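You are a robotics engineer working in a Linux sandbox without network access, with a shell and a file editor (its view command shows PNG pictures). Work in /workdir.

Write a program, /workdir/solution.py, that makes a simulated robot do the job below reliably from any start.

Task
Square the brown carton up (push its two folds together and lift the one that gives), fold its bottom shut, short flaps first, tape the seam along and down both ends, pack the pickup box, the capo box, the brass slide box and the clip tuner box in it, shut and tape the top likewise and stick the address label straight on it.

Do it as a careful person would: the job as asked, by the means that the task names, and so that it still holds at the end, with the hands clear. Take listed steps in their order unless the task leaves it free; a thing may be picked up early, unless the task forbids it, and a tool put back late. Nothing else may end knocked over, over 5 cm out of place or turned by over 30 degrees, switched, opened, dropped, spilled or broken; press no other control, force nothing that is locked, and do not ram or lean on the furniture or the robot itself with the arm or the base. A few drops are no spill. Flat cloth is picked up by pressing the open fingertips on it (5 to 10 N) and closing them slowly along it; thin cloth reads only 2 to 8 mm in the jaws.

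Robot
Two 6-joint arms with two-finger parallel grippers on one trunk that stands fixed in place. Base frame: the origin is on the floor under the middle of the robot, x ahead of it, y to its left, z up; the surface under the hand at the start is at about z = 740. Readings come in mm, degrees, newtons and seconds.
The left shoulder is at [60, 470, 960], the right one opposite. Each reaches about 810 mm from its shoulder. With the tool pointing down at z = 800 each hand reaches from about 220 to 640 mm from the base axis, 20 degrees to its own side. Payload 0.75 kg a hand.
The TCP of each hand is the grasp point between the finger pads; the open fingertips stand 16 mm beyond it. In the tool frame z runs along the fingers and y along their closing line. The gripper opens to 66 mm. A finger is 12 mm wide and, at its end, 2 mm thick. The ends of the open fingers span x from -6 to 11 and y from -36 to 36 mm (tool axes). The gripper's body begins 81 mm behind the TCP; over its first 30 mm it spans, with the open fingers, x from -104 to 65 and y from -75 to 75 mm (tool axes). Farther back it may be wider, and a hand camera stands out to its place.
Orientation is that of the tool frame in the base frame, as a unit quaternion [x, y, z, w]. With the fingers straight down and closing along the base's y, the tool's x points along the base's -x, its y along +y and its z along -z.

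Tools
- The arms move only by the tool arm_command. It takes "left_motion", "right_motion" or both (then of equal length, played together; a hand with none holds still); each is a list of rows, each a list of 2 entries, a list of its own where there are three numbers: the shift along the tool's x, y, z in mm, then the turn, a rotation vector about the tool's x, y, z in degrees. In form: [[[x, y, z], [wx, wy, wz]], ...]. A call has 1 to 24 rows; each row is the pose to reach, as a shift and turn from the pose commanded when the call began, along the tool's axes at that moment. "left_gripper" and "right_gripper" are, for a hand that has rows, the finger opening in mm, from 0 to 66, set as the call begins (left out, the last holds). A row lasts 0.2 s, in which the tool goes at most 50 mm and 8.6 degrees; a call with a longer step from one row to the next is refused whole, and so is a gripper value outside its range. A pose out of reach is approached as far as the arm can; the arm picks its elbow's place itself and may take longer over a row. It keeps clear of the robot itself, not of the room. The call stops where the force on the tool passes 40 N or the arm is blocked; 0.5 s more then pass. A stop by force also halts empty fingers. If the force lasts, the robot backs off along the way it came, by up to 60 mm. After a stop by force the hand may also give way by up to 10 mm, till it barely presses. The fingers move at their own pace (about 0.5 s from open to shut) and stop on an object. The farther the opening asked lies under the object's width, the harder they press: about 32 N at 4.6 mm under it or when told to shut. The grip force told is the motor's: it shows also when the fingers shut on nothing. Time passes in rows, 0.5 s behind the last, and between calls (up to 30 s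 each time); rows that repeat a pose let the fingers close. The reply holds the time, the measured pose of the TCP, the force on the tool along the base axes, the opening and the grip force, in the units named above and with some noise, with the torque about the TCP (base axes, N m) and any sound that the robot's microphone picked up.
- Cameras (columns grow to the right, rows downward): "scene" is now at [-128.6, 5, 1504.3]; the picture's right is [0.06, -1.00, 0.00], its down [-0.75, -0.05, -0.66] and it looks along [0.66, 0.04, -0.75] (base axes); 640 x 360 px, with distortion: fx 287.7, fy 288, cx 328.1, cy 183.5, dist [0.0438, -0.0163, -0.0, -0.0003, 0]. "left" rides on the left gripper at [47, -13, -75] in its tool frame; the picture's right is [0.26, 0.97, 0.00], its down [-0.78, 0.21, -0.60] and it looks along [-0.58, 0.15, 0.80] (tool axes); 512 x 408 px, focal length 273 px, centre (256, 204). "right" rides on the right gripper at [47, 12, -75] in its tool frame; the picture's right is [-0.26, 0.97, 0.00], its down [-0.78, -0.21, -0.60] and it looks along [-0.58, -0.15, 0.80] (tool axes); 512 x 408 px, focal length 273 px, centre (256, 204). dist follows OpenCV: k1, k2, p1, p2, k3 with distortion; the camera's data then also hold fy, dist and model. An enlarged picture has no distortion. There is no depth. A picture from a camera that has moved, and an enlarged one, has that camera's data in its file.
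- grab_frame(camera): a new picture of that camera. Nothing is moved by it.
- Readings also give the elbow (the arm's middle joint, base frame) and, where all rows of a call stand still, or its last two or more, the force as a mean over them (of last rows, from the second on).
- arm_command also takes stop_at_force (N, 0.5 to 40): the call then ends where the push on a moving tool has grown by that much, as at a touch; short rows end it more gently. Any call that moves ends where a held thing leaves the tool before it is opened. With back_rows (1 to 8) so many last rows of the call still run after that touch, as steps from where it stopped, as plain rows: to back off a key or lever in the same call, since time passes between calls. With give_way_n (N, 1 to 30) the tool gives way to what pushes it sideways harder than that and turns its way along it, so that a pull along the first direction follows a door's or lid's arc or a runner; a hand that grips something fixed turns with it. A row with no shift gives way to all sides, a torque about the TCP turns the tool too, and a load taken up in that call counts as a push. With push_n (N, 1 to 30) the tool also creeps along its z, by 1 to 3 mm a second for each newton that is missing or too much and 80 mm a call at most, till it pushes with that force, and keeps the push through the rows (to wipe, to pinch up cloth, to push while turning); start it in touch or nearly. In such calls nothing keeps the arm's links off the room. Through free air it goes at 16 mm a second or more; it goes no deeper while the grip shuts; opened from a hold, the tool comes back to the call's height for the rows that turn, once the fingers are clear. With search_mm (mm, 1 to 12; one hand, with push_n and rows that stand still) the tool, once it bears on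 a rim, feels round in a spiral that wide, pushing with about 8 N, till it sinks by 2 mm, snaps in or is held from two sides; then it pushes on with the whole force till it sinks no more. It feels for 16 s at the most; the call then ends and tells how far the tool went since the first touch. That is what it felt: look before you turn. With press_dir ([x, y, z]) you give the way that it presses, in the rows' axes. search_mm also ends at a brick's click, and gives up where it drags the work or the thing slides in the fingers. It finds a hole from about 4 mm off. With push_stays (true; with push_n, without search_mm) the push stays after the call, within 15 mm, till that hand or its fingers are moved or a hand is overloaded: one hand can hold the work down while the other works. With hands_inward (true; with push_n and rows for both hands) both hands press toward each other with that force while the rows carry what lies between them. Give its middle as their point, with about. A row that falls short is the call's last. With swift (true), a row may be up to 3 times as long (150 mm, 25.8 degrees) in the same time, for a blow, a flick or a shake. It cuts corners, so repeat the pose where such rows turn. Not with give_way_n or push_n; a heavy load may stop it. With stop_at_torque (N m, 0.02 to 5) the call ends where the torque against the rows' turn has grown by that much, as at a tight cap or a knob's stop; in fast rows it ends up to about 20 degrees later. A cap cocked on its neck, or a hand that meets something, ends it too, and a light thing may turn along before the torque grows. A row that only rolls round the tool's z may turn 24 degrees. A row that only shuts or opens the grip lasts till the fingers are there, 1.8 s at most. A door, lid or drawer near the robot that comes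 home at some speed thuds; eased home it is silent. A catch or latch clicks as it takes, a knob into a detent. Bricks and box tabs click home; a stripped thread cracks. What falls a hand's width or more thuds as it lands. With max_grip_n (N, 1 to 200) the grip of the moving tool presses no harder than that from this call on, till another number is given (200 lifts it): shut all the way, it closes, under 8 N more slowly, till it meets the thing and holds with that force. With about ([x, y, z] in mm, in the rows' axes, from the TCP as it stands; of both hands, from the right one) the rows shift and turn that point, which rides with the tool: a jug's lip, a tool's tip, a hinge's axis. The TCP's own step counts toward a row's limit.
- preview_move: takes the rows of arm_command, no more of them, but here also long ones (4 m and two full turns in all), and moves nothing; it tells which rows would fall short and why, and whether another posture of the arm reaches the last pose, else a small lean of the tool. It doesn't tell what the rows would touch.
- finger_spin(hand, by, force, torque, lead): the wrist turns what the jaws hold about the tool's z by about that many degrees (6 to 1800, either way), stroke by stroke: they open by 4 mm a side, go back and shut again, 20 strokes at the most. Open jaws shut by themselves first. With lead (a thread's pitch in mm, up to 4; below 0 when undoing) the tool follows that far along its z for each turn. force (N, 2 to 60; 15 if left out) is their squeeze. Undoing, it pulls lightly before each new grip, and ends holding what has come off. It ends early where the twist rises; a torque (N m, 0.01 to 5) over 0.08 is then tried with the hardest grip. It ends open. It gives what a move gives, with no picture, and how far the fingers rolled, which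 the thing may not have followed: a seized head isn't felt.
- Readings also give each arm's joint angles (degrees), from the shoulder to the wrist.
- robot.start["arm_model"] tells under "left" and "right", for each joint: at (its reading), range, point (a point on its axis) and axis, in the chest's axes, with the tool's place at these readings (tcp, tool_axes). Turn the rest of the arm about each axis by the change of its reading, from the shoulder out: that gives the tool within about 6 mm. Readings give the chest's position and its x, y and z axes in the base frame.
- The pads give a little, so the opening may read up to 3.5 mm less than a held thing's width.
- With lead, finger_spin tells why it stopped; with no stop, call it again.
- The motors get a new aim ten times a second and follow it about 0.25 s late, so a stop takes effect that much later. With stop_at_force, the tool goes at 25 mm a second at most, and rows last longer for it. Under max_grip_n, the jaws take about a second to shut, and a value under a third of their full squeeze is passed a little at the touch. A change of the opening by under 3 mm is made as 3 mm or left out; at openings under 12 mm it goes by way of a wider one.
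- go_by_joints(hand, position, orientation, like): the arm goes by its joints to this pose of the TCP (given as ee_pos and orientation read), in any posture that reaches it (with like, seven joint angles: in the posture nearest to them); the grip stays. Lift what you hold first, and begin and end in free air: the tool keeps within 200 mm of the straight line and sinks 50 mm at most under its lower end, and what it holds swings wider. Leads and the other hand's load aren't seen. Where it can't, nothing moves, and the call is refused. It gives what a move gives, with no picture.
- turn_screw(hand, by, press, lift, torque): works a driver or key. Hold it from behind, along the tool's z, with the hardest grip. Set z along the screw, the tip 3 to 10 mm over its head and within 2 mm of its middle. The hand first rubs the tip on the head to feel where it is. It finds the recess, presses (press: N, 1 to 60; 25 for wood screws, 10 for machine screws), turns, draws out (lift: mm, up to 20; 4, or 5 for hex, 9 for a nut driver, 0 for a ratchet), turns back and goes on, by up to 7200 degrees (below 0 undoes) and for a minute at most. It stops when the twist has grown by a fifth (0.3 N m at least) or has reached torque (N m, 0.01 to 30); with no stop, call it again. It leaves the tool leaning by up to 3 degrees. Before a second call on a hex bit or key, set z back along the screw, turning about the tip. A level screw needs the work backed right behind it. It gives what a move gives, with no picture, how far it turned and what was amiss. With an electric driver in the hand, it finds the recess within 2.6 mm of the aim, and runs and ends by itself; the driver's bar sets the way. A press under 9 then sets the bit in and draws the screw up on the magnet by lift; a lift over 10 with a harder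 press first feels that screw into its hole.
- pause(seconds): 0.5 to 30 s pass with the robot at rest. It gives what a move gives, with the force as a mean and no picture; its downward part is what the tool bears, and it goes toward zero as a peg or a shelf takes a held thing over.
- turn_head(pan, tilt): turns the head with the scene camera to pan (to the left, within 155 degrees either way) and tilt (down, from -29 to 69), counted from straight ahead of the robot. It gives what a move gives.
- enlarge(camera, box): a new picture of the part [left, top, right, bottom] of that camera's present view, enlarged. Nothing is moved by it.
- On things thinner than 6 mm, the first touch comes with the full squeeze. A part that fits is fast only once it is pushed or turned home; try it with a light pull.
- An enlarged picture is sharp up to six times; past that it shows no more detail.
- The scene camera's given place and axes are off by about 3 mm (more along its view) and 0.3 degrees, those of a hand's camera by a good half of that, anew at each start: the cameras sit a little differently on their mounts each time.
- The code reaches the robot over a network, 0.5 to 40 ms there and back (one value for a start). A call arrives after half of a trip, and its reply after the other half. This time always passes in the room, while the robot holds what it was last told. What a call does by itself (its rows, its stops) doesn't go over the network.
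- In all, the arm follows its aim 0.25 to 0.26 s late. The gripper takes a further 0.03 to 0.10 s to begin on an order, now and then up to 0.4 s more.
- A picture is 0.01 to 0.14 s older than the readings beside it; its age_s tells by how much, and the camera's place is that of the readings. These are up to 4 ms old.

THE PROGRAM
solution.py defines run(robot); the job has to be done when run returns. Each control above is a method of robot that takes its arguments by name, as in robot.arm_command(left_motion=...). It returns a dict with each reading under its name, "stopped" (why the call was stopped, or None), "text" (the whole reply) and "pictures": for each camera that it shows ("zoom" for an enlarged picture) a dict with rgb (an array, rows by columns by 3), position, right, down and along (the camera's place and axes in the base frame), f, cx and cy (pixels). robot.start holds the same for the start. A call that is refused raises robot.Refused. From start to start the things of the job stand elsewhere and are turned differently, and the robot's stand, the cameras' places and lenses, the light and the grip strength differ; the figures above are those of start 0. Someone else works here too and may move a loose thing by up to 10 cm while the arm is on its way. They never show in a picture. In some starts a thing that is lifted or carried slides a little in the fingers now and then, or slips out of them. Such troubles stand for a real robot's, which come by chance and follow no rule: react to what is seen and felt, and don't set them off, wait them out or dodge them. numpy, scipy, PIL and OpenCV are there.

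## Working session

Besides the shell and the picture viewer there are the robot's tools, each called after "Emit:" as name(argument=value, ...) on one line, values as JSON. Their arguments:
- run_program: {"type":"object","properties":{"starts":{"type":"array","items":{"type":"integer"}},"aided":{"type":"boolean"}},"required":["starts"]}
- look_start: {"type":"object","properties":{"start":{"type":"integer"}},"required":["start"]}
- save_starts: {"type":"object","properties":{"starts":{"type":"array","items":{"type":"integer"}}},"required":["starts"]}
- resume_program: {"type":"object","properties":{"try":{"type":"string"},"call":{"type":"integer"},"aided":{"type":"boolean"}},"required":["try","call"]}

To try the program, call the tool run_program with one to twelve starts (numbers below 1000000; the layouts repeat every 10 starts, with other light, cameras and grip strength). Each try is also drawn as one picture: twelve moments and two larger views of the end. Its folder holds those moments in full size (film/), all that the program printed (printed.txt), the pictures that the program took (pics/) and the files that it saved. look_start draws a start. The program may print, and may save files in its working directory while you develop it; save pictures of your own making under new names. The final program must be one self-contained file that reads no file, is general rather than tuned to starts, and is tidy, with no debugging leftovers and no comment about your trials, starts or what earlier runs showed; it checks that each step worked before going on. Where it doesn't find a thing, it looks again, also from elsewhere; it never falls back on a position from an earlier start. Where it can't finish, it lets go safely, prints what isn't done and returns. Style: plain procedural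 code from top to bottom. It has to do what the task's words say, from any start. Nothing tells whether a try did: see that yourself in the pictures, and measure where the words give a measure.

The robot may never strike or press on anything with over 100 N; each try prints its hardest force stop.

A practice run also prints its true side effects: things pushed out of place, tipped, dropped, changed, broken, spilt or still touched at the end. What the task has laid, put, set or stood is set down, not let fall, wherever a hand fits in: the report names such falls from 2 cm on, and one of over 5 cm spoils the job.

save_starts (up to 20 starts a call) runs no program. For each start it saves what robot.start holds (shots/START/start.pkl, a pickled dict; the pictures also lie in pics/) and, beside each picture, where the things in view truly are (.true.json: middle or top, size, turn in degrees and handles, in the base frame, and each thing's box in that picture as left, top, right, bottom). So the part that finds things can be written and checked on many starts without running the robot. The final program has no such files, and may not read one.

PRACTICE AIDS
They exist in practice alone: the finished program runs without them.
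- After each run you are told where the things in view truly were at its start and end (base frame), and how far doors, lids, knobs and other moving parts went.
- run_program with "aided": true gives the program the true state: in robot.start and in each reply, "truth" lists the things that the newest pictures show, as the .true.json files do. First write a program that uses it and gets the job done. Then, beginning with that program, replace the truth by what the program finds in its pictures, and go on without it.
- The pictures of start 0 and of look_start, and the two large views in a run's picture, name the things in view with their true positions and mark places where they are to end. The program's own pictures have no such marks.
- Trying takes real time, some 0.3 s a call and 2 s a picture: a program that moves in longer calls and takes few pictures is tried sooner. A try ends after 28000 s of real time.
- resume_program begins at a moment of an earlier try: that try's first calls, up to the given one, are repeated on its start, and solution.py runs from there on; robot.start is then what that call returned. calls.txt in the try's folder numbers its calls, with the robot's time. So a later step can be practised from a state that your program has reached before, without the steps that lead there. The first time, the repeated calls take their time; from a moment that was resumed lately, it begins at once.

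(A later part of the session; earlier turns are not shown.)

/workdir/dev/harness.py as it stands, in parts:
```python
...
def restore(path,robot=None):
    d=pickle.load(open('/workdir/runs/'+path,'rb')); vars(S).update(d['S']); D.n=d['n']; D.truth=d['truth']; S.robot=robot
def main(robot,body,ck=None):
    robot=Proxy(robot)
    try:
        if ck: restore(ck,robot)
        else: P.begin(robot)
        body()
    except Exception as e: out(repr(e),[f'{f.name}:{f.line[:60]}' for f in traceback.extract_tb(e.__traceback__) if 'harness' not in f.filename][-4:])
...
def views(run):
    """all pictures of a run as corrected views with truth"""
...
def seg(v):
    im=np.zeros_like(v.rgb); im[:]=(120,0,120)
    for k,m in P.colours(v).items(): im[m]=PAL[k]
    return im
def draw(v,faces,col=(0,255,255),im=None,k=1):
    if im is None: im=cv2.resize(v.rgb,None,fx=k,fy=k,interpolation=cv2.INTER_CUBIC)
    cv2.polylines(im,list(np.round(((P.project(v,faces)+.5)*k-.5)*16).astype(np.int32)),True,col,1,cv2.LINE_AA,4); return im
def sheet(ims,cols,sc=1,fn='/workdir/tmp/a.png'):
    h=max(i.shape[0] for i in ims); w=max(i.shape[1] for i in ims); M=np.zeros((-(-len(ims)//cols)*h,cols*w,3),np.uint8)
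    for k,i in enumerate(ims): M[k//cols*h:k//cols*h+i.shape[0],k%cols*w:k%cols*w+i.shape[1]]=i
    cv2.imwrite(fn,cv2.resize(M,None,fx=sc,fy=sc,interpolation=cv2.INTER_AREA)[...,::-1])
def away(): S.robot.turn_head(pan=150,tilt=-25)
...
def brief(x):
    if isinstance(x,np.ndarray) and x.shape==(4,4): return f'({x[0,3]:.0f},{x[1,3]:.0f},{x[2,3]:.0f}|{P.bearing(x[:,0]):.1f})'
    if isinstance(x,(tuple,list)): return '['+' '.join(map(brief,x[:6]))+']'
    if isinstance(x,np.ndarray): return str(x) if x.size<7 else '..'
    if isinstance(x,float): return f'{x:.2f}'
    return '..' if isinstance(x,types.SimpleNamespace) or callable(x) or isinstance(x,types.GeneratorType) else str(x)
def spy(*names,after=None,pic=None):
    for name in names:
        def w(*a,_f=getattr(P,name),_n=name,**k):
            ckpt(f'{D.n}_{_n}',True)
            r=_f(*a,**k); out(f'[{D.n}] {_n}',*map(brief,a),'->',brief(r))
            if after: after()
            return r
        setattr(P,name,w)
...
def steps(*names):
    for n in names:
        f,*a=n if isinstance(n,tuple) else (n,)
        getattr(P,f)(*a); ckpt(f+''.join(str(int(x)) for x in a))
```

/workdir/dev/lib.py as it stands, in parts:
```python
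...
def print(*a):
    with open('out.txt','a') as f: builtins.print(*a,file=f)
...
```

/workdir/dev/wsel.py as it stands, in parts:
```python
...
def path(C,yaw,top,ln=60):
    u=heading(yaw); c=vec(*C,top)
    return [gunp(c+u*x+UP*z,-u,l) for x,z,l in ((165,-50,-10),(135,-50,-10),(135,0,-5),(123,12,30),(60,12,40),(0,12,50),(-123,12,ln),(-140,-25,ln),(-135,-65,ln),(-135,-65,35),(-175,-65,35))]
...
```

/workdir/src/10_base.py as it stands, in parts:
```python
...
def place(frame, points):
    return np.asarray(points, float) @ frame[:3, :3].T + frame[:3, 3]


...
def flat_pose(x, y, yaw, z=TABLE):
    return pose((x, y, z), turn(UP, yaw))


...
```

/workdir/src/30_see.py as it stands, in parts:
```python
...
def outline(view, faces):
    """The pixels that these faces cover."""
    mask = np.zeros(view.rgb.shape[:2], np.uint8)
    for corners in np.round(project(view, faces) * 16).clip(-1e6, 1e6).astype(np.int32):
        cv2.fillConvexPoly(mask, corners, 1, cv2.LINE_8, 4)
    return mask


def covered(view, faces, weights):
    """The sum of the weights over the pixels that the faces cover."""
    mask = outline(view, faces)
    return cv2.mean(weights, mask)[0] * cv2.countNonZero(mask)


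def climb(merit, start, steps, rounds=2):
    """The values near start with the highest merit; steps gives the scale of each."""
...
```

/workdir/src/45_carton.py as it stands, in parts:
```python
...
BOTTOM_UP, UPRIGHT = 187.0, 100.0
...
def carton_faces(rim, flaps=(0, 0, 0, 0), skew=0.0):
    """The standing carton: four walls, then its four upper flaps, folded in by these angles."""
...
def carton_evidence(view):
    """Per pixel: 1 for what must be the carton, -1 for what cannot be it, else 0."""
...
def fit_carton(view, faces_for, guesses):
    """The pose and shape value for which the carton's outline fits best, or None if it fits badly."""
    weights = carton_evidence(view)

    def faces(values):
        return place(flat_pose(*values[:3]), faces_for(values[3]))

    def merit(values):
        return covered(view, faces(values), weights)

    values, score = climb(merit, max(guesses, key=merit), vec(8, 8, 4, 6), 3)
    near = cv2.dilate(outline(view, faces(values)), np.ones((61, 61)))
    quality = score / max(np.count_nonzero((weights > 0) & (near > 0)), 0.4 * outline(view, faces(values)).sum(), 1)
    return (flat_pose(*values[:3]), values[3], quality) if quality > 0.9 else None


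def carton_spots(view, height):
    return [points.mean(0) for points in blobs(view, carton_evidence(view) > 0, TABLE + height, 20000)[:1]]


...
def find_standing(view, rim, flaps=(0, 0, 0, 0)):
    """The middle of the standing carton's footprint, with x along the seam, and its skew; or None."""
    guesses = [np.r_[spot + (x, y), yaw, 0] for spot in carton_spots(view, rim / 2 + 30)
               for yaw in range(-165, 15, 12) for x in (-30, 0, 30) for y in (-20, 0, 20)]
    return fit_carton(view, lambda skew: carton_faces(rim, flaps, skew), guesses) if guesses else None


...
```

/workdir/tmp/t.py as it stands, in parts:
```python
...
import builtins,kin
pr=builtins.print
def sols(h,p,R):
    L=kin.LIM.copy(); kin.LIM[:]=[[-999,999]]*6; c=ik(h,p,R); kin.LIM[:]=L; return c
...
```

```bash
cd /workdir; cat src/50_boxes.py src/65_flaps.py src/90_run.py dev/harness.py solution.py; cat dev/l.sh
```

```text
# ---------------------------------------------------------------- moving the boxes

def corners_of(item):
    frame, size = item
    return place(frame, cuboid(size)[-2:].reshape(-1, 3))


def rim_of(item):
    """Points along a block's upper and lower edges."""
    corners = corners_of(item).reshape(2, 4, 3)
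    return np.linspace(corners, np.roll(corners, 1, axis=1), 4, endpoint=False).reshape(-1, 3)


def box_grips(size):
    """Tool poses, in a box's frame, that grip it across its width; the plainest come first."""
    return [flat_pose(0, 0, end, 0) @ tip_at(vec(share * size[0], 0, max(size[2] - 23, 6)), pointing(0, pitch))
            for pitch in (0, 12, 24, 36) for share in (0, 0.14, -0.14, 0.28, -0.28) for end in (0, 180)]


def can_lower(hand, tool, height, gap, blocks, room=2):
    """Whether the hand, that far open, can come straight down to the pose from that height."""
    points = np.vstack([place(shifted(tool, UP * z), hand_points(gap)) for z in range(0, height + 1, 20)])
    return path_joints(hand, [shifted(tool, UP * height), tool])[1] > 3 and clearance(points, blocks) > room


def plan_carry(name, goals):
    """A hand, its grip on the box, and the first of the goals (pose, height to come from) that it can take it to."""
    frame, size = S.blocks[name]
    others = [item for key, item in S.blocks.items() if key != name]
    picks = [(hand, held) for held in box_grips(size) for hand in HANDS
             if can_lower(hand, frame @ held, 60, size[1] + 10, others)]
    for goal, height in goals:
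        for hand, held in picks:
            if can_lower(hand, goal @ held, height, size[1] + 8, others):
                return hand, held, goal, height
    return None


def box_below(name, hand, frame, size):
    """The pose of a box as the hand's camera sees it, or None if it is not where it was thought to be."""
    view = hand_look(hand)
    seen = find_box(view, name, frame[2, 3])
    if seen is None:
        mask = outline(view, place(frame, cuboid(size)))
        return frame if cv2.mean(colours(view)[BOXES[name][0]].astype(np.float32), mask)[0] > 0.4 else None
    yaw = wrap(bearing(seen[0][:, 0]) - bearing(frame[:, 0]), 180)
    same = np.all(seen[1] == size) and np.linalg.norm(seen[0][:3, 3] - frame[:3, 3]) < 10 and abs(yaw) < 10
    return flat_pose(*seen[0][:2, 3], bearing(frame[:, 0]) + yaw, frame[2, 3]) if same else None


def pick_box(name, hand, held):
    """Look at the box from above, grip it and lift it. False if it is no longer there or was missed."""
    frame, size = S.blocks[name]
    travel(hand, shifted(frame @ held, UP * 60), gap=66)
    for height in (60, 33):
        move(**{hand: shifted(frame @ held, UP * height)}, step=15)
        frame = box_below(name, hand, frame, size)
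        if frame is None:
            return False
    stopped = move(**{hand: [shifted(frame @ held, UP * 28), frame @ held]}, step=8, grips={hand: min(size[1] + 12, 66)})
    if not stopped and lag(hand)[2] < 5:
        grip(hand, 0)
    if abs(gap_of(hand) - size[1] + 1) > 5:
        grip(hand, 66)
        nudge(hand, UP * 60, step=15)
        return False
    S.held[hand], S.load[hand] = place(inverse(held), rim_of(block(np.eye(4), size))), (1.0, TIP)
    del S.blocks[name]
    if nudge(hand, UP * 50, step=12) and abs(gap_of(hand) - size[1] + 1) > 5:
        empty_hand(hand)
        return False
    return True


def empty_hand(hand):
    S.held[hand], S.load[hand], S.contact[hand] = np.zeros((0, 3)), (0.0, TIP), TIP


def carry_box(name, hand, held, goal, height):
    """Take a box to the goal and set it down there. False if it has to be looked for again."""
    size = S.blocks[name][1]
    if not pick_box(name, hand, held):
        return False
    travel(hand, shifted(goal @ held, UP * height), pace=0.7)
    kept = abs(gap_of(hand) - size[1] + 1) < 5
    if kept:
        move(**{hand: shifted(goal @ held, UP * 12)}, step=15)
        move(**{hand: shifted(goal @ held, -UP)}, step=5)
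        grip(hand, min(size[1] + 10, 66))
        S.blocks[name] = block(goal, size)
    empty_hand(hand)
    move(**{hand: shifted(goal @ held, UP * height)})
    return kept


def free_spots(name, zone):
    """Places on the bare table, away from the zone's points, where a box could wait; the nearest come first."""
    frame, size = S.blocks[name]
    view = look(vec(440, np.sign(frame[1, 3]) * 360, TABLE), 620)
    masks = colours(view)
    bare = cv2.dilate(masks["table"].astype(np.uint8), np.ones((3, 3))) | outline(view, place(frame, cuboid(size + 8)))
    others = [item for key, item in S.blocks.items() if key not in (name, "table")]
    spots = [vec(x, y * np.sign(frame[1, 3]), TABLE) for x in range(260, 660, 20) for y in range(120, 620, 20)]
    for spot in sorted(spots, key=lambda spot: np.linalg.norm(spot - frame[:3, 3])):
        for yaw in (0, 90, 45, 135):
            goal = flat_pose(*spot[:2], yaw)
            points = rim_of(block(goal, size + (10, 30, 0)))
            pixels = project(view, points[points[:, 2] < TABLE + 1]).astype(int)
            if ((pixels >= 0) & (pixels < bare.shape[::-1])).all() and bare[pixels[:, 1], pixels[:, 0]].all() \
                    and clearance(points, others) > 8 and clearance(zone, [block(goal, size)]) > 16:
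                yield goal, 60


def clear_zone(zone):
    """Set aside the boxes that lie at these points."""
    for _ in range(12):
        in_the_way = [name for name in S.unpacked if clearance(zone, [S.blocks[name]]) < 7]
        if not in_the_way:
            return
        for name in in_the_way:
            plan = plan_carry(name, free_spots(name, zone))
            if plan:
                carry_box(name, *plan)
                break
        else:
            break
        survey()
    raise Failed("no room could be made for the carton")


# ---------------------------------------------------------------- folding the flaps

def at(frame, tool, force=np.zeros(3)):
    """A waypoint that is given in a frame of the carton."""
    return frame @ tool, frame[:3, :3] @ force


def folded(flap, angle):
    """The direction from a flap's hinge to its edge."""
    return UP * cos(angle) + INWARD[flap] * sin(angle)


def short_flap_ramp(flap, angle):
    """Shut fingers whose sloping side bears on a short flap's edge, so that pressing down folds it in."""
    lean = np.interp(angle, (40, 100), (48, 0))
    side = max(angle, lean + 22)
    rotation = axes(Y * 0.45 - folded(flap, lean) * 0.89, folded(flap, lean + 90) * -INWARD[flap][0])
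    hinge = vec(0, 25, -4) - INWARD[flap] * 119
    return tip_at(hinge + FLAP * folded(flap, angle) - 28 * folded(flap, side) - 3 * folded(flap, side + 90), rotation)


def fold_short_flap(top, flap, start=0):
    first = short_flap_ramp(flap, start)
    travel("right", top @ shifted(first, vec(0, -40, 70)), 0)
    move(right=[top @ shifted(first, UP * z) for z in (25, 8)], step=15)
    stopped = move(right=[at(top, short_flap_ramp(flap, angle), INWARD[flap] * 1.5 - UP * 4)
                          for angle in range(start, 121, 5)], step=8, hold=1)
    nudge("right", UP * 60, UP * 160 - top[:3, 1] * 50, step=20)
    return stopped


def short_flap_hold(height, back=0):
    """Open fingers that hold both short flaps down, clear of the front flap's way."""
    rotation = axes(Y * 0.22 - folded(RIGHT, 38) * 0.975, -folded(RIGHT, 128))
    rotation = rotation if rotation[1, 0] < 0 else rotation @ turn(UP, 180)
    return tip_at(vec(62 - back, 48, height - 4) + 34.5 * folded(RIGHT, 128), rotation)


def front_flap_ramp(angle):
    """Shut fingers that ride on the front flap's edge at first and end with their tips on the flap."""
    rotation = pointing(115, np.interp(angle, (30, 90), (95, 42)))
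    past = np.interp(angle, (45, 65), (25, -20))
    along = rotation @ vec(-sin(12), 0, cos(12)) if past > 0 else folded(FRONT, angle)
    return tip_at(vec(72, -WIDTH / 2, 0) + FLAP * folded(FRONT, angle) + along * past - rotation[:, 0] * 7, rotation)


def back_flap_sweep(angle):
    """Open fingers astride the back flap; when it is down, one rests on each long flap."""
    return tip_at(vec(-60, WIDTH / 2 - 25, 2) + 60 * folded(BACK, angle), pointing(0, 45))


def fold_long_flaps(top):
    """Hold the short flaps down, fold the front flap over them, then the back one. The left hand keeps them shut."""
    travel("right", top @ shifted(front_flap_ramp(0), vec(0, -25, 45)), 0)
    travel("left", top @ short_flap_hold(130, 40), 66)
    move(left=[top @ short_flap_hold(*where) for where in ((105, 25), (70, 5), (35, 0))]
         + [at(top, short_flap_hold(0), -UP * 4)], step=10)
    ramp = [at(top, front_flap_ramp(angle), Y * 1.5 - UP * 5) for angle in range(0, 91, 5)]
    move(right=[top @ shifted(front_flap_ramp(0), UP * z) for z in (25, 8)] + ramp[:8], step=8, hold=1)
    move(left=[top @ short_flap_hold(*where) for where in ((50, 0), (110, 25), (170, 120))], step=20)
    move(right=ramp[8:] + [at(top, front_flap_ramp(90), -UP * 7)], step=8, hold=1)
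    move(left=[top @ shifted(back_flap_sweep(0), vec(-20, 15, z)) for z in (110, 60)], grips={"left": 50})
    move(left=[top @ shifted(back_flap_sweep(0), Y * 12)]
         + [at(top, back_flap_sweep(angle), -UP * angle / 10) for angle in range(0, 91, 10)], step=8, hold=1)
    S.busy.add("left")
    S.blocks["carton"] = block(flat_pose(*top[:2, 3], bearing(top[:, 0])), (LENGTH + 6, WIDTH + 6, top[2, 3] - TABLE + 5))
    nudge("right", UP * 50, UP * 120 - top[:3, 1] * 100)


def shut_flaps(rim):
    top = see_standing(rim)
    fold_short_flap(top, RIGHT)
    park("right")
    top = see_standing(rim, (60, 0, 0, 0))
    fold_short_flap(top, LEFT)
    park("right")
    top = see_standing(rim, (60, 0, 60, 0))
    fold_long_flaps(top)

# ---------------------------------------------------------------- the job

def begin(robot):
    S.robot, S.reading, S.heard, S.adrift = robot, robot.start, "", set(HANDS)
    S.head_error, S.gun, S.busy, S.unpacked = np.eye(4), None, set(), list(BOXES)
    S.blocks = {"table": block(flat_pose(600, 0, 0, TABLE - 200), (1200, 2400, 200)),
                "stand": block(flat_pose(0, 0, 0, 633), (360, 1400, 200))}
    for name in ("offset", "joints", "force", "way", "sent", "gap", "load", "contact", "held", "base", "mount",
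                 "mount_error"):
        setattr(S, name, {})
    for hand in HANDS:
        S.offset[hand], S.base[hand], S.gap[hand] = np.zeros(6), np.eye(4), gap_of(hand)
        empty_hand(hand)
        S.mount[hand] = inverse(actual(hand)) @ as_view(robot.start["pictures"][hand]).frame
        anchor_command(hand)


def look_around():
    note_backdrop()
    S.work = flat_pose(max(410, S.table_edge + 135), -70, -38)
"""dev harness: loads src/*.py as one module P, wraps the robot, checkpoints"""
import sys,os,glob,pickle,types,builtins,traceback,time
import numpy as np, cv2
np.set_printoptions(precision=1,suppress=True,linewidth=170)
def source(): return ''.join(open(f).read() for f in sorted(glob.glob('/workdir/src/*.py')))
def load():
    m=types.ModuleType('prog'); sys.modules['prog']=m; src=source(); fn=f'/tmp/prog_{os.getpid()}.py'; open(fn,'w').write(src)
    exec(compile(src,fn,'exec'),m.__dict__); return m
P=load(); S=P.S
def out(*a):
    with open('out.txt','a') as f: builtins.print(*a,file=f)
P.print=out
class D: n=0; truth={}; last={}; pics=[]; tag=''
class Proxy:
    def __init__(s,r): s._r=r; s.start=r.start; s.Refused=r.Refused
    def __getattr__(s,name):
        def f(**k):
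            D.n+=1
            r=getattr(s._r,name)(**k)
            if r.get('stopped'): out(f'  [{D.n}] STOP',r['stopped'])
            for key in r:
                if 'out of reach' in key or key=='heard': out(f'  [{D.n}]',key,':',r[key])
            if 'truth' in r and r['pictures']:
                D.last={t['name'].replace('brown carton ',''):t for t in r['truth']}; D.truth.update(D.last)
            if r['pictures']:
                with open('views.pkl','ab') as fh: pickle.dump(dict(n=D.n,tag=D.tag,png={k:cv2.imencode('.png',np.asarray(v['rgb']))[1] for k,v in r['pictures'].items()},truth=D.last if 'truth' in r else None,pic={k:{a:b for a,b in v.items() if a!='rgb'} for k,v in r['pictures'].items()},head_error=getattr(S,'head_error',None),joints=dict(getattr(S,'joints',{})),cam_error=P.camera_error(k['camera'],P.read_joints(k['camera'])) if k.get('camera') in getattr(S,'mount_error',{}) else np.eye(4)),fh)
            return r
        return f
def ckpt(name,quiet=False):
    d={k:v for k,v in vars(S).items() if k!='robot'}; d['reading']={k:v for k,v in d['reading'].items() if k!='pictures'}
    pickle.dump(dict(S=d,n=D.n,truth=D.truth),open(f'ck_{name}.pkl','wb')); quiet or out(f'CKPT {name} {D.n} t={S.reading["time_s"]}')
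def restore(path,robot=None):
    d=pickle.load(open('/workdir/runs/'+path,'rb')); vars(S).update(d['S']); D.n=d['n']; D.truth=d['truth']; S.robot=robot
def main(robot,body,ck=None):
    robot=Proxy(robot)
    try:
        if ck: restore(ck,robot)
        else: P.begin(robot)
        body()
    except Exception as e: out(repr(e),[f'{f.name}:{f.line[:60]}' for f in traceback.extract_tb(e.__traceback__) if 'harness' not in f.filename][-4:])
def flaps():
    t=D.last; c=t.get('brown carton',{})
    out('   T',' '.join(f"{''.join(w[0] for w in k.split())}={v['now']:.0f}" for k,v in t.items() if 'now' in v and abs(v['now'])>1.5 and k not in('back wall',)),'|',c.get('centre'),c.get('yaw'),c.get('tilt'),*[v for k,v in t.items() if 'tape' in k and 'gun' not in k])
def rep(tag='',hs=('left','right')):
    s=f'[{D.n}] {tag}'
    for h in hs:
        a,b=P.actual(h),P.aim(h); s+=f" | {h[0]} {a[:3,3]} e{a[:3,3]-b[:3,3]} r{P.turn_vector(a[:3,:3]@b[:3,:3].T)} gap{P.gap_of(h)}"
    out(s)
def views(run):
    """all pictures of a run as corrected views with truth"""
    from PIL import Image
    res=[]; files=sorted(glob.glob(f'/workdir/runs/{run}/pics/*.png'),key=lambda f:int(os.path.basename(f).split('_')[0])); files=[f for f in files if not os.path.basename(f).startswith('000')]
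    with open(f'/workdir/runs/{run}/views.pkl','rb') as f:
        while 1:
            try: d=pickle.load(f)
            except EOFError: return res
            for k,p in d['pic'].items():
                rgb=cv2.imdecode(d['png'][k],1) if 'png' in d else np.array(Image.open(files.pop(0)).convert('RGB'))
                v=P.corrected(P.as_view(dict(p,rgb=rgb),k in('zoom','scene')),d['head_error'] if k in('zoom','scene') else d.get('cam_error',np.eye(4)))
                v.n,v.tag,v.truth,v.kind,v.joints=d['n'],d['tag'],d['truth'],k,d['joints']; res.append(v)
class Fake:
    """ideal robot for dry runs of motions"""
    class Refused(Exception): pass
    def __init__(s,start): s.start=start; s.r={k:v for k,v in start.items() if k!='truth'}; s.r['pictures']={}; s.rows=0
    def put(s,h,T):
        q0=np.array(s.r[h+'_joint angles'])[P.READ_JOINTS]; q=P.joints_for(h,S.base[h]@T,q0)
        assert q is not None,'fake: out of reach'
        if abs(q-q0).max()>30: builtins.print('!! jump',h,q0,q,D.n)
        if ((q<P.LIMITS[0]+.2)|(q>P.LIMITS[1]-.2)).any(): builtins.print('!! limit',h,q,D.n)
        s.r[h+'_joint angles']=np.insert(q,2,0).tolist(); s.r[h+'_ee_pos']=T[:3,3].tolist(); s.r[h+'_orientation']=P.Rotation.from_matrix(T[:3,:3]).as_quat().tolist()
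    def arm_command(s,**k):
        for h in P.HANDS:
            last=S.sent[h]
            if h+'_gripper' in k: s.r[h+'_finger_gap']=k[h+'_gripper']
            for d,w in k.get(h+'_motion',[]):
                T=S.sent[h]@P.pose(d,P.turn(np.array(w))); c=P.inverse(last)@T; last=T; s.rows+=1
                if np.linalg.norm(c[:3,3])>50 or np.linalg.norm(P.turn_vector(c[:3,:3]))>8.6: builtins.print('!! row too long',h,D.n)
                s.put(h,T)
        return dict(s.r)
    def go_by_joints(s,hand,position,orientation,like): s.put(hand,P.pose(position,P.Rotation.from_quat(orientation).as_matrix())); return dict(s.r)
    def turn_head(s,**k): return dict(s.r)
    def pause(s,**k): return dict(s.r)
    def grab_frame(s,camera): return dict(s.r,pictures={camera:pickle.load(open('/workdir/shots/0/start.pkl','rb'))['pictures'][camera]})
    def enlarge(s,**k): return dict(s.r,pictures={'zoom':s.grab_frame('scene')['pictures']['scene']})

PAL=dict(table=(40,80,50),green=(0,255,0),blue=(0,80,255),red=(255,0,0),brown=(200,160,110),orange=(255,120,0),yellow=(255,255,0),white=(255,255,255),dark=(70,70,70))
def seg(v):
    im=np.zeros_like(v.rgb); im[:]=(120,0,120)
    for k,m in P.colours(v).items(): im[m]=PAL[k]
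    return im
def draw(v,faces,col=(0,255,255),im=None,k=1):
    if im is None: im=cv2.resize(v.rgb,None,fx=k,fy=k,interpolation=cv2.INTER_CUBIC)
    cv2.polylines(im,list(np.round(((P.project(v,faces)+.5)*k-.5)*16).astype(np.int32)),True,col,1,cv2.LINE_AA,4); return im
def sheet(ims,cols,sc=1,fn='/workdir/tmp/a.png'):
    h=max(i.shape[0] for i in ims); w=max(i.shape[1] for i in ims); M=np.zeros((-(-len(ims)//cols)*h,cols*w,3),np.uint8)
    for k,i in enumerate(ims): M[k//cols*h:k//cols*h+i.shape[0],k%cols*w:k%cols*w+i.shape[1]]=i
    cv2.imwrite(fn,cv2.resize(M,None,fx=sc,fy=sc,interpolation=cv2.INTER_AREA)[...,::-1])
def away(): S.robot.turn_head(pan=150,tilt=-25)
def replay(V):
    """make look() return the saved view whose centre is nearest to the point"""
    def look(p,h):
        return min(V,key=lambda v:np.linalg.norm(P.project(v,p)-(320,179))+300*abs(np.log(358*P.place(P.inverse(v.frame),p)[2]/v.f/h)))
    P.look=look
def brief(x):
    if isinstance(x,np.ndarray) and x.shape==(4,4): return f'({x[0,3]:.0f},{x[1,3]:.0f},{x[2,3]:.0f}|{P.bearing(x[:,0]):.1f})'
    if isinstance(x,(tuple,list)): return '['+' '.join(map(brief,x[:6]))+']'
    if isinstance(x,np.ndarray): return str(x) if x.size<7 else '..'
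    if isinstance(x,float): return f'{x:.2f}'
    return '..' if isinstance(x,types.SimpleNamespace) or callable(x) or isinstance(x,types.GeneratorType) else str(x)
def spy(*names,after=None,pic=None):
    for name in names:
        def w(*a,_f=getattr(P,name),_n=name,**k):
            ckpt(f'{D.n}_{_n}',True)
            r=_f(*a,**k); out(f'[{D.n}] {_n}',*map(brief,a),'->',brief(r))
            if after: after()
            return r
        setattr(P,name,w)
def peek(p=None,h=420):
    D.tag='peek'; P.look(P.vec(S.work[0,3],-40,860) if p is None else P.vec(*p),h); D.tag=''; flaps()
def steps(*names):
    for n in names:
        f,*a=n if isinstance(n,tuple) else (n,)
        getattr(P,f)(*a); ckpt(f+''.join(str(int(x)) for x in a))
import sys; sys.path.insert(0,'/workdir/dev')
from harness import *
from prog import *
def body():
    steps('calibrate','look_around')
    spy('felt_angle','carry_box','leave_folds'); spy('open_tube','sway_tube','stand_carton',after=peek)
    try: steps('square_carton','stand_carton')
    finally: away()
def run(robot): main(robot,body)
#!/bin/bash
# l.sh [n]: out.txt of the last batch
cd /workdir; N=${1:-$(ls runs | sort -V | tail -1 | cut -d_ -f1)}; for d in runs/${N}_*; do echo "== $d"; cat $d/out.txt | grep -v "${2:-zzzz}" | cut -c1-${3:-190}; done
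```

```bash
cd /workdir; dev/l.sh 074; ls runs/074_start101 runs/074_start105 runs/074_start102 | grep -v png | head -100
```

```text
== runs/074_start100
CKPT calibrate 70 t=144.0
CKPT look_around 71 t=144.0
[92] carry_box brass slide left (0,0,27|180.0) (360,380,740|0.0) 60 -> True
[102] felt_angle -> 5.87
[104] felt_angle -> 39.77
[105] felt_angle -> 92.89
[105] felt_angle -> 92.89
[105] open_tube (435,207,740|-81.3) 0 2.50 14 2.90 -> [(414,87,740|-80.0) 92.89]
   T lw=95 rw=95 | [435.0, -26.0, 742.0] -80.0 0
[116] sway_tube (414,87,740|-80.0) 92.89 146 -> None
   T rw=80 lw=80 | [435.0, -30.0, 742.0] -76.0 0
[128] sway_tube (406,88,740|-76.1) 79.23 145 -> None
   T rw=88 lw=88 | [436.0, -40.0, 742.0] -76.0 0
CKPT square_carton 134 t=279.4
[147] stand_carton -> None
   T  | [371.0, -129.0, 876.0] -38.0 90
CKPT stand_carton 148 t=310.2
== runs/074_start101
CKPT calibrate 70 t=144.5
CKPT look_around 71 t=144.5
[90] carry_box capo right (0,0,22|180.0) (480,-280,740|0.0) 60 -> True
[109] carry_box clip tuner right (0,0,23|-0.0) (260,-280,740|0.0) 60 -> True
[120] felt_angle -> 5.44
[122] felt_angle -> 55.91
[124] felt_angle -> 97.40
[124] felt_angle -> 97.40
[124] open_tube (453,236,740|-118.3) 30 2.50 14 2.90 -> [(386,83,740|-80.0) 97.40]
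   T lw=2 rw=2 | [323.0, 6.0, 742.0] -123.0 0
[135] sway_tube (386,83,740|-80.0) 97.40 146 -> None
   T lw=2 rw=2 | [322.0, 6.0, 742.0] -123.0 0
Failed('no room could be made for the carton') ["body:try: steps('square_carton','stand_carton')", 'square_carton:clear_zone(np.vstack([fingers[shift], work_zone()]))', 'clear_zone:raise Fai
== runs/074_start102
CKPT calibrate 70 t=144.1
CKPT look_around 71 t=144.1
[90] carry_box pickup left (0,0,29|180.0) (340,340,740|90.0) 60 -> True
[109] carry_box clip tuner right (0,0,23|180.0) (340,-300,740|0.0) 60 -> True
[119] felt_angle -> 0.00
[121] felt_angle -> 38.20
[122] felt_angle -> 92.58
[122] felt_angle -> 92.58
[122] open_tube (442,185,740|-100.9) 0 2.50 14 2.90 -> [(387,87,740|-80.0) 92.58]
   T lw=95 rw=95 | [411.0, -25.0, 742.0] -80.0 0
[133] sway_tube (387,87,740|-80.0) 92.58 146 -> None
   T rw=79 lw=79 | [408.0, -25.0, 742.0] -79.0 0
[145] sway_tube (384,89,740|-79.6) 79.52 145 -> None
   T rw=87 lw=87 | [409.0, -33.0, 742.0] -79.0 0
CKPT square_carton 151 t=296.5
Failed('the carton was not found') ["body:try: steps('square_carton','stand_carton')", 'stand_carton:fold, angle = see_tube()', 'see_tube:need(found is not None, "the carton was not found")'
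== runs/074_start105
CKPT calibrate 72 t=145.0
CKPT look_around 73 t=145.0
[92] carry_box pickup left (0,0,29|180.0) (540,320,740|0.0) 60 -> True
[110] carry_box capo right (-3,0,22|180.0) (640,-240,740|45.0) 60 -> True
[128] carry_box clip tuner right (0,0,23|180.0) (400,-280,740|0.0) 60 -> True
[149] carry_box brass slide left (0,0,27|180.0) (360,320,740|90.0) 60 -> True
[159] felt_angle -> 0.00
[161] felt_angle -> 0.00
[163] leave_folds (464,255,740|-90.3) 2.50 40 -> None
[163] open_tube (494,255,740|-90.3) -30 2.50 14 2.90 -> None
   T lw=2 rw=2 | [487.0, 154.0, 789.0] -90.0 11
  [166] heard : thud, thud
Failed('the carton was not found') ["body:try: steps('square_carton','stand_carton')", 'square_carton:fold, angle = see_tube()', 'see_tube:need(found is not None, "the carton was not found")
runs/074_start101:
calls.txt
ck_114_open_tube.pkl
ck_120_felt_angle.pkl
ck_122_felt_angle.pkl
ck_124_felt_angle.pkl
ck_132_sway_tube.pkl
ck_77_carry_box.pkl
ck_95_carry_box.pkl
ck_calibrate.pkl
ck_look_around.pkl
film
out.txt
pics
printed.txt
solution.py
views.pkl

runs/074_start102:
calls.txt
ck_113_open_tube.pkl
ck_119_felt_angle.pkl
ck_121_felt_angle.pkl
ck_122_felt_angle.pkl
ck_130_sway_tube.pkl
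ck_142_sway_tube.pkl
ck_151_stand_carton.pkl
ck_77_carry_box.pkl
ck_95_carry_box.pkl
ck_calibrate.pkl
ck_look_around.pkl
ck_square_carton.pkl
film
out.txt
pics
printed.txt
solution.py
views.pkl

runs/074_start105:
calls.txt
ck_115_carry_box.pkl
ck_133_carry_box.pkl
ck_153_open_tube.pkl
ck_159_felt_angle.pkl
ck_161_felt_angle.pkl
ck_161_leave_folds.pkl
ck_79_carry_box.pkl
ck_97_carry_box.pkl
ck_calibrate.pkl
ck_look_around.pkl
film
out.txt
pics
printed.txt
solution.py
views.pkl
```

```bash
cd /workdir; cat > tmp/t1.py <<'E'
import sys; sys.path.insert(0,'/workdir/dev')
from harness import *
from prog import *
restore('074_start102/ck_151_stand_carton.pkl')
V=[v for v in views('074_start102') if v.n>151]
print([(v.n,v.kind) for v in V])
v=[v for v in V if v.kind=='zoom'][2]
w=carton_evidence(v)
import prog
guesses=[np.r_[spot+(x,y),yaw,0] for spot in carton_spots(v,187/2+30) for yaw in range(-165,15,12) for x in (-30,0,30) for y in (-20,0,20)]
faces=lambda x: place(flat_pose(*x[:3]),carton_faces(187,(0,0,0,0),x[3]))
merit=lambda x: covered(v,faces(x),w)
x,s=climb(merit,max(guesses,key=merit),vec(8,8,4,6),3)
near=cv2.dilate(outline(v,faces(x)),np.ones((61,61)))
print(x,s/np.count_nonzero((w>0)&(near>0)),v.truth.get('brown carton'))
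sheet([draw(v,faces(x)),seg(v)],2)
E
python3 tmp/t1.py
```

```text
(no output)
```

View /workdir/tmp/a.png

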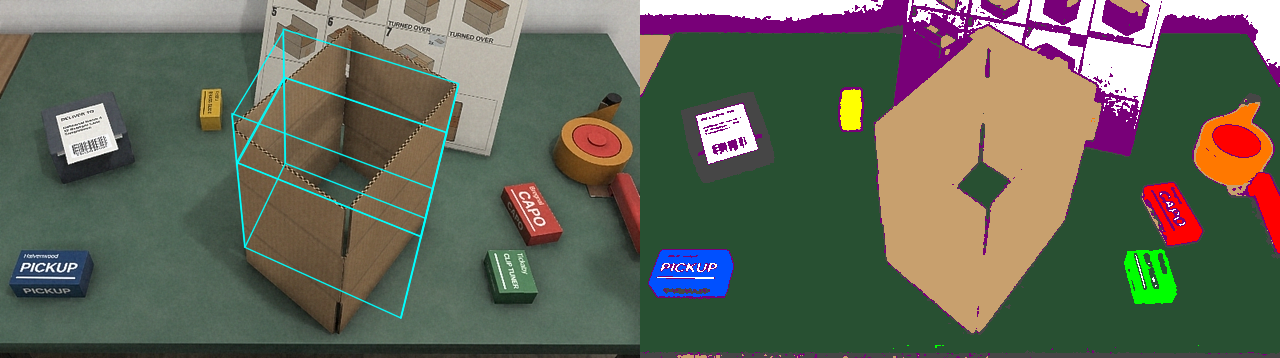

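```bash
cd /workdir; python3 - <<'E'
import re
p='src/45_carton.py'; s=open(p).read()
s=s.replace('''    values, score = climb(merit, max(guesses, key=merit), vec(8, 8, 4, 6), 3)
''','''    guesses, rough = sorted(guesses, key=merit), []
    while guesses and len(rough) < 4:
        rough.append(climb(merit, guesses[-1], vec(20, 20, 8, 6), 1))
        guesses = [guess for guess in guesses if abs(guess[2] - guesses[-1][2]) > 20]
    values, score = climb(merit, max(rough, key=lambda entry: entry[1])[0], vec(8, 8, 4, 6))
''')
open(p,'w').write(s)
p='dev/harness.py'; s=open(p).read()
s+='''pr=builtins.print
'''
open(p,'w').write(s)
E
cat > tmp/t1.py <<'E'
import sys; sys.path.insert(0,'/workdir/dev')
from harness import *
from prog import *
restore('074_start102/ck_151_stand_carton.pkl')
V=[v for v in views('074_start102') if v.n>151]
v=[v for v in V if v.kind=='zoom'][2]
t=time.time(); pr(brief(find_standing(v,187)),time.time()-t,v.truth.get('brown carton'))
E
python3 tmp/t1.py
cat > solution.py <<'E'
import sys; sys.path.insert(0,'/workdir/dev')
from harness import *
from prog import *
def body():
    spy('see_standing',after=flaps); spy('fold_short_flap','fold_long_flaps',after=peek)
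    try: steps(('shut_flaps',BOTTOM_UP))
    finally: away()
def run(robot): main(robot,body,'074_start100/ck_stand_carton.pkl')
E
```

```text
[(415,-68,740|-37.5) 7.04 0.99] 0.2681159973144531 {'name': 'brown carton', 'centre': [357.0, -126.0, 876.0], 'size': [240.0, 101.0, 4.0], 'yaw': -37.0, 'tilt': 90, 'foot_top_z': [826.0, 927.0]}
```

Emit:
resume_program(try="074_start100", call=148, aided=true)

```text
start 100: the program ran to its end; ended at 396 s after 30 calls; force stops 1, the hardest at 40 N; side effects: parcel left bottom is still touched; parcel front bottom is still touched; picture: runs/075_start100/film.png
truly, at the start (base frame, mm): brown carton middle [452.0, 88.0, 742.0], turned -81.0 degrees; pickup box middle [623.0, 274.0, 758.0], turned -42.0 degrees; brown carton inside top [408.0, 81.0, 828.0], turned -81.0 degrees; capo box middle [549.0, -303.0, 753.0], turned 36.0 degrees; brass slide box middle [365.0, 306.0, 757.0], turned -17.0 degrees; clip tuner box middle [388.0, -270.0, 755.0], turned 7.0 degrees; address label middle [459.0, 448.0, 815.0], turned -105.0 degrees; brown carton back bottom flap middle [385.0, -94.0, 752.0], turned to 0.0 degrees (shut 90.0, open 0.0); label feeder middle [484.0, 441.0, 777.0], turned -105.0 degrees; brown carton back wall middle [477.0, -80.0, 752.0], turned to 178.0 degrees (shut 90.0, open 0.0); brown carton front bottom flap middle [359.0, 74.0, 742.0], turned to 0.0 degrees (shut 90.0, open 0.0); brown carton left bottom flap middle [358.0, 109.0, 749.0], turned to 0.0 degrees (shut 90.0, open 0.0); brown carton left wall middle [447.0, 123.0, 749.0], turned to 2.0 degrees (shut 90.0, open 0.0); brown carton back top flap middle [570.0, -66.0, 752.0], turned to 0.0 degrees (shut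 90.0, open 0.0); brown carton left top flap middle [536.0, 136.0, 749.0], turned to 0.0 degrees (shut 90.0, open 0.0); brown carton front top flap middle [545.0, 102.0, 742.0], turned to 0.0 degrees (shut 90.0, open 0.0)
truly, at the end (base frame, mm): brown carton middle [375.0, -116.0, 875.0], turned -40.0 degrees; pickup box middle [623.0, 274.0, 758.0], turned -42.0 degrees; brown carton inside top [430.0, -50.0, 920.0], turned -40.0 degrees; capo box middle [549.0, -303.0, 753.0], turned 36.0 degrees; brass slide box middle [355.0, 382.0, 757.0], turned -180.0 degrees; clip tuner box middle [388.0, -270.0, 755.0], turned 7.0 degrees; address label middle [459.0, 448.0, 815.0], turned -105.0 degrees; brown carton left bottom flap middle [371.0, -1.0, 928.0], turned to 82.7 degrees (shut 90.0, open 0.0); brown carton front bottom flap middle [378.0, -112.0, 968.0], turned to 7.6 degrees (shut 90.0, open 0.0); brown carton left wall middle [339.0, 27.0, 876.0], turned to 88.5 degrees (shut 90.0, open 0.0); brown carton back bottom flap middle [490.0, 14.0, 970.0], turned to -1.4 degrees (shut 90.0, open 0.0); brown carton back wall middle [490.0, 14.0, 876.0], turned to 91.5 degrees (shut 90.0, open 0.0); brown carton right bottom flap middle [497.0, -105.0, 943.0], turned to 61.8 degrees (shut 90.0, open 0.0); brown carton left top flap middle [340.0, 28.0, 786.0], turned to -0.0 degrees (shut 90.0, open 0.0); brown carton front top flap middle [381.0, -109.0, 782.0], turned to 10.6 degrees (shut 90.0, open 0.0); brown carton right wall middle [526.0, -129.0, 876.0], turned to 88.5 degrees (shut 90.0, open 0.0)
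truly, parts that move: brown carton back bottom flap turns from 90 (shut) to 0 (open) degrees: 0 at the start, -1.8 to 0.9 on the way, -1.4 at the end; brown carton back wall turns from 90 (shut) to 0 (open) degrees: 178 at the start, 45 to 178 on the way, 91.5 at the end; brown carton front bottom flap turns from 90 (shut) to 0 (open) degrees: 0 at the start, 0 to 18.1 on the way, 7.6 at the end; brown carton left bottom flap turns from 90 (shut) to 0 (open) degrees: 0 at the start, 0 to 119.8 on the way, 82.7 at the end; brown carton left wall turns from 90 (shut) to 0 (open) degrees: 2 at the start, 2 to 135 on the way, 88.5 at the end; brown carton back top flap turns from 90 (shut) to 0 (open) degrees: 0 at the start, 0 to 13.9 on the way, 13.9 at the end; brown carton left top flap turns from 90 (shut) to 0 (open) degrees: 0 at the start, 0 to 0 on the way, -0 at the end; brown carton front top flap turns from 90 (shut) to 0 (open) degrees: 0 at the start, -4.9 to 10.6 on the way, 10.6 at the end
```

```bash
cd /workdir; dev/l.sh
```

```text
== runs/075_start100
[149] see_standing 187.00 -> (433,-68,927|-37.2)
   T  | [371.0, -129.0, 876.0] -38.0 90
[154] fold_short_flap (433,-68,927|-37.2) 0 -> None
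   T rbf=62 rw=88 lw=88 | [376.0, -135.0, 876.0] -39.0 90
[157] see_standing 187.00 [60 0 0 0] -> (435,-71,927|-38.7)
   T  | [376.0, -135.0, 876.0] -39.0 90
[162] fold_short_flap (435,-71,927|-38.7) 2 -> None
   T lbf=66 rbf=62 lw=88 rw=88 | [373.0, -129.0, 876.0] -39.0 90
[165] see_standing 187.00 [60 0 60 0] -> (432,-64,927|-38.9)
   T  | [373.0, -129.0, 876.0] -39.0 90
  [172] STOP stopped in row 19 (right hand): the force on the tool passed its limit at 40 N (the readings are from after the stop); the commanded pose is now the measured one
[176] fold_long_flaps (432,-64,927|-38.9) -> None
   T lbf=83 fbf=8 lw=88 rbf=62 ftf=11 rw=88 | [375.0, -116.0, 875.0] -40.0 90
CKPT shut_flaps187 177 t=393.3
```

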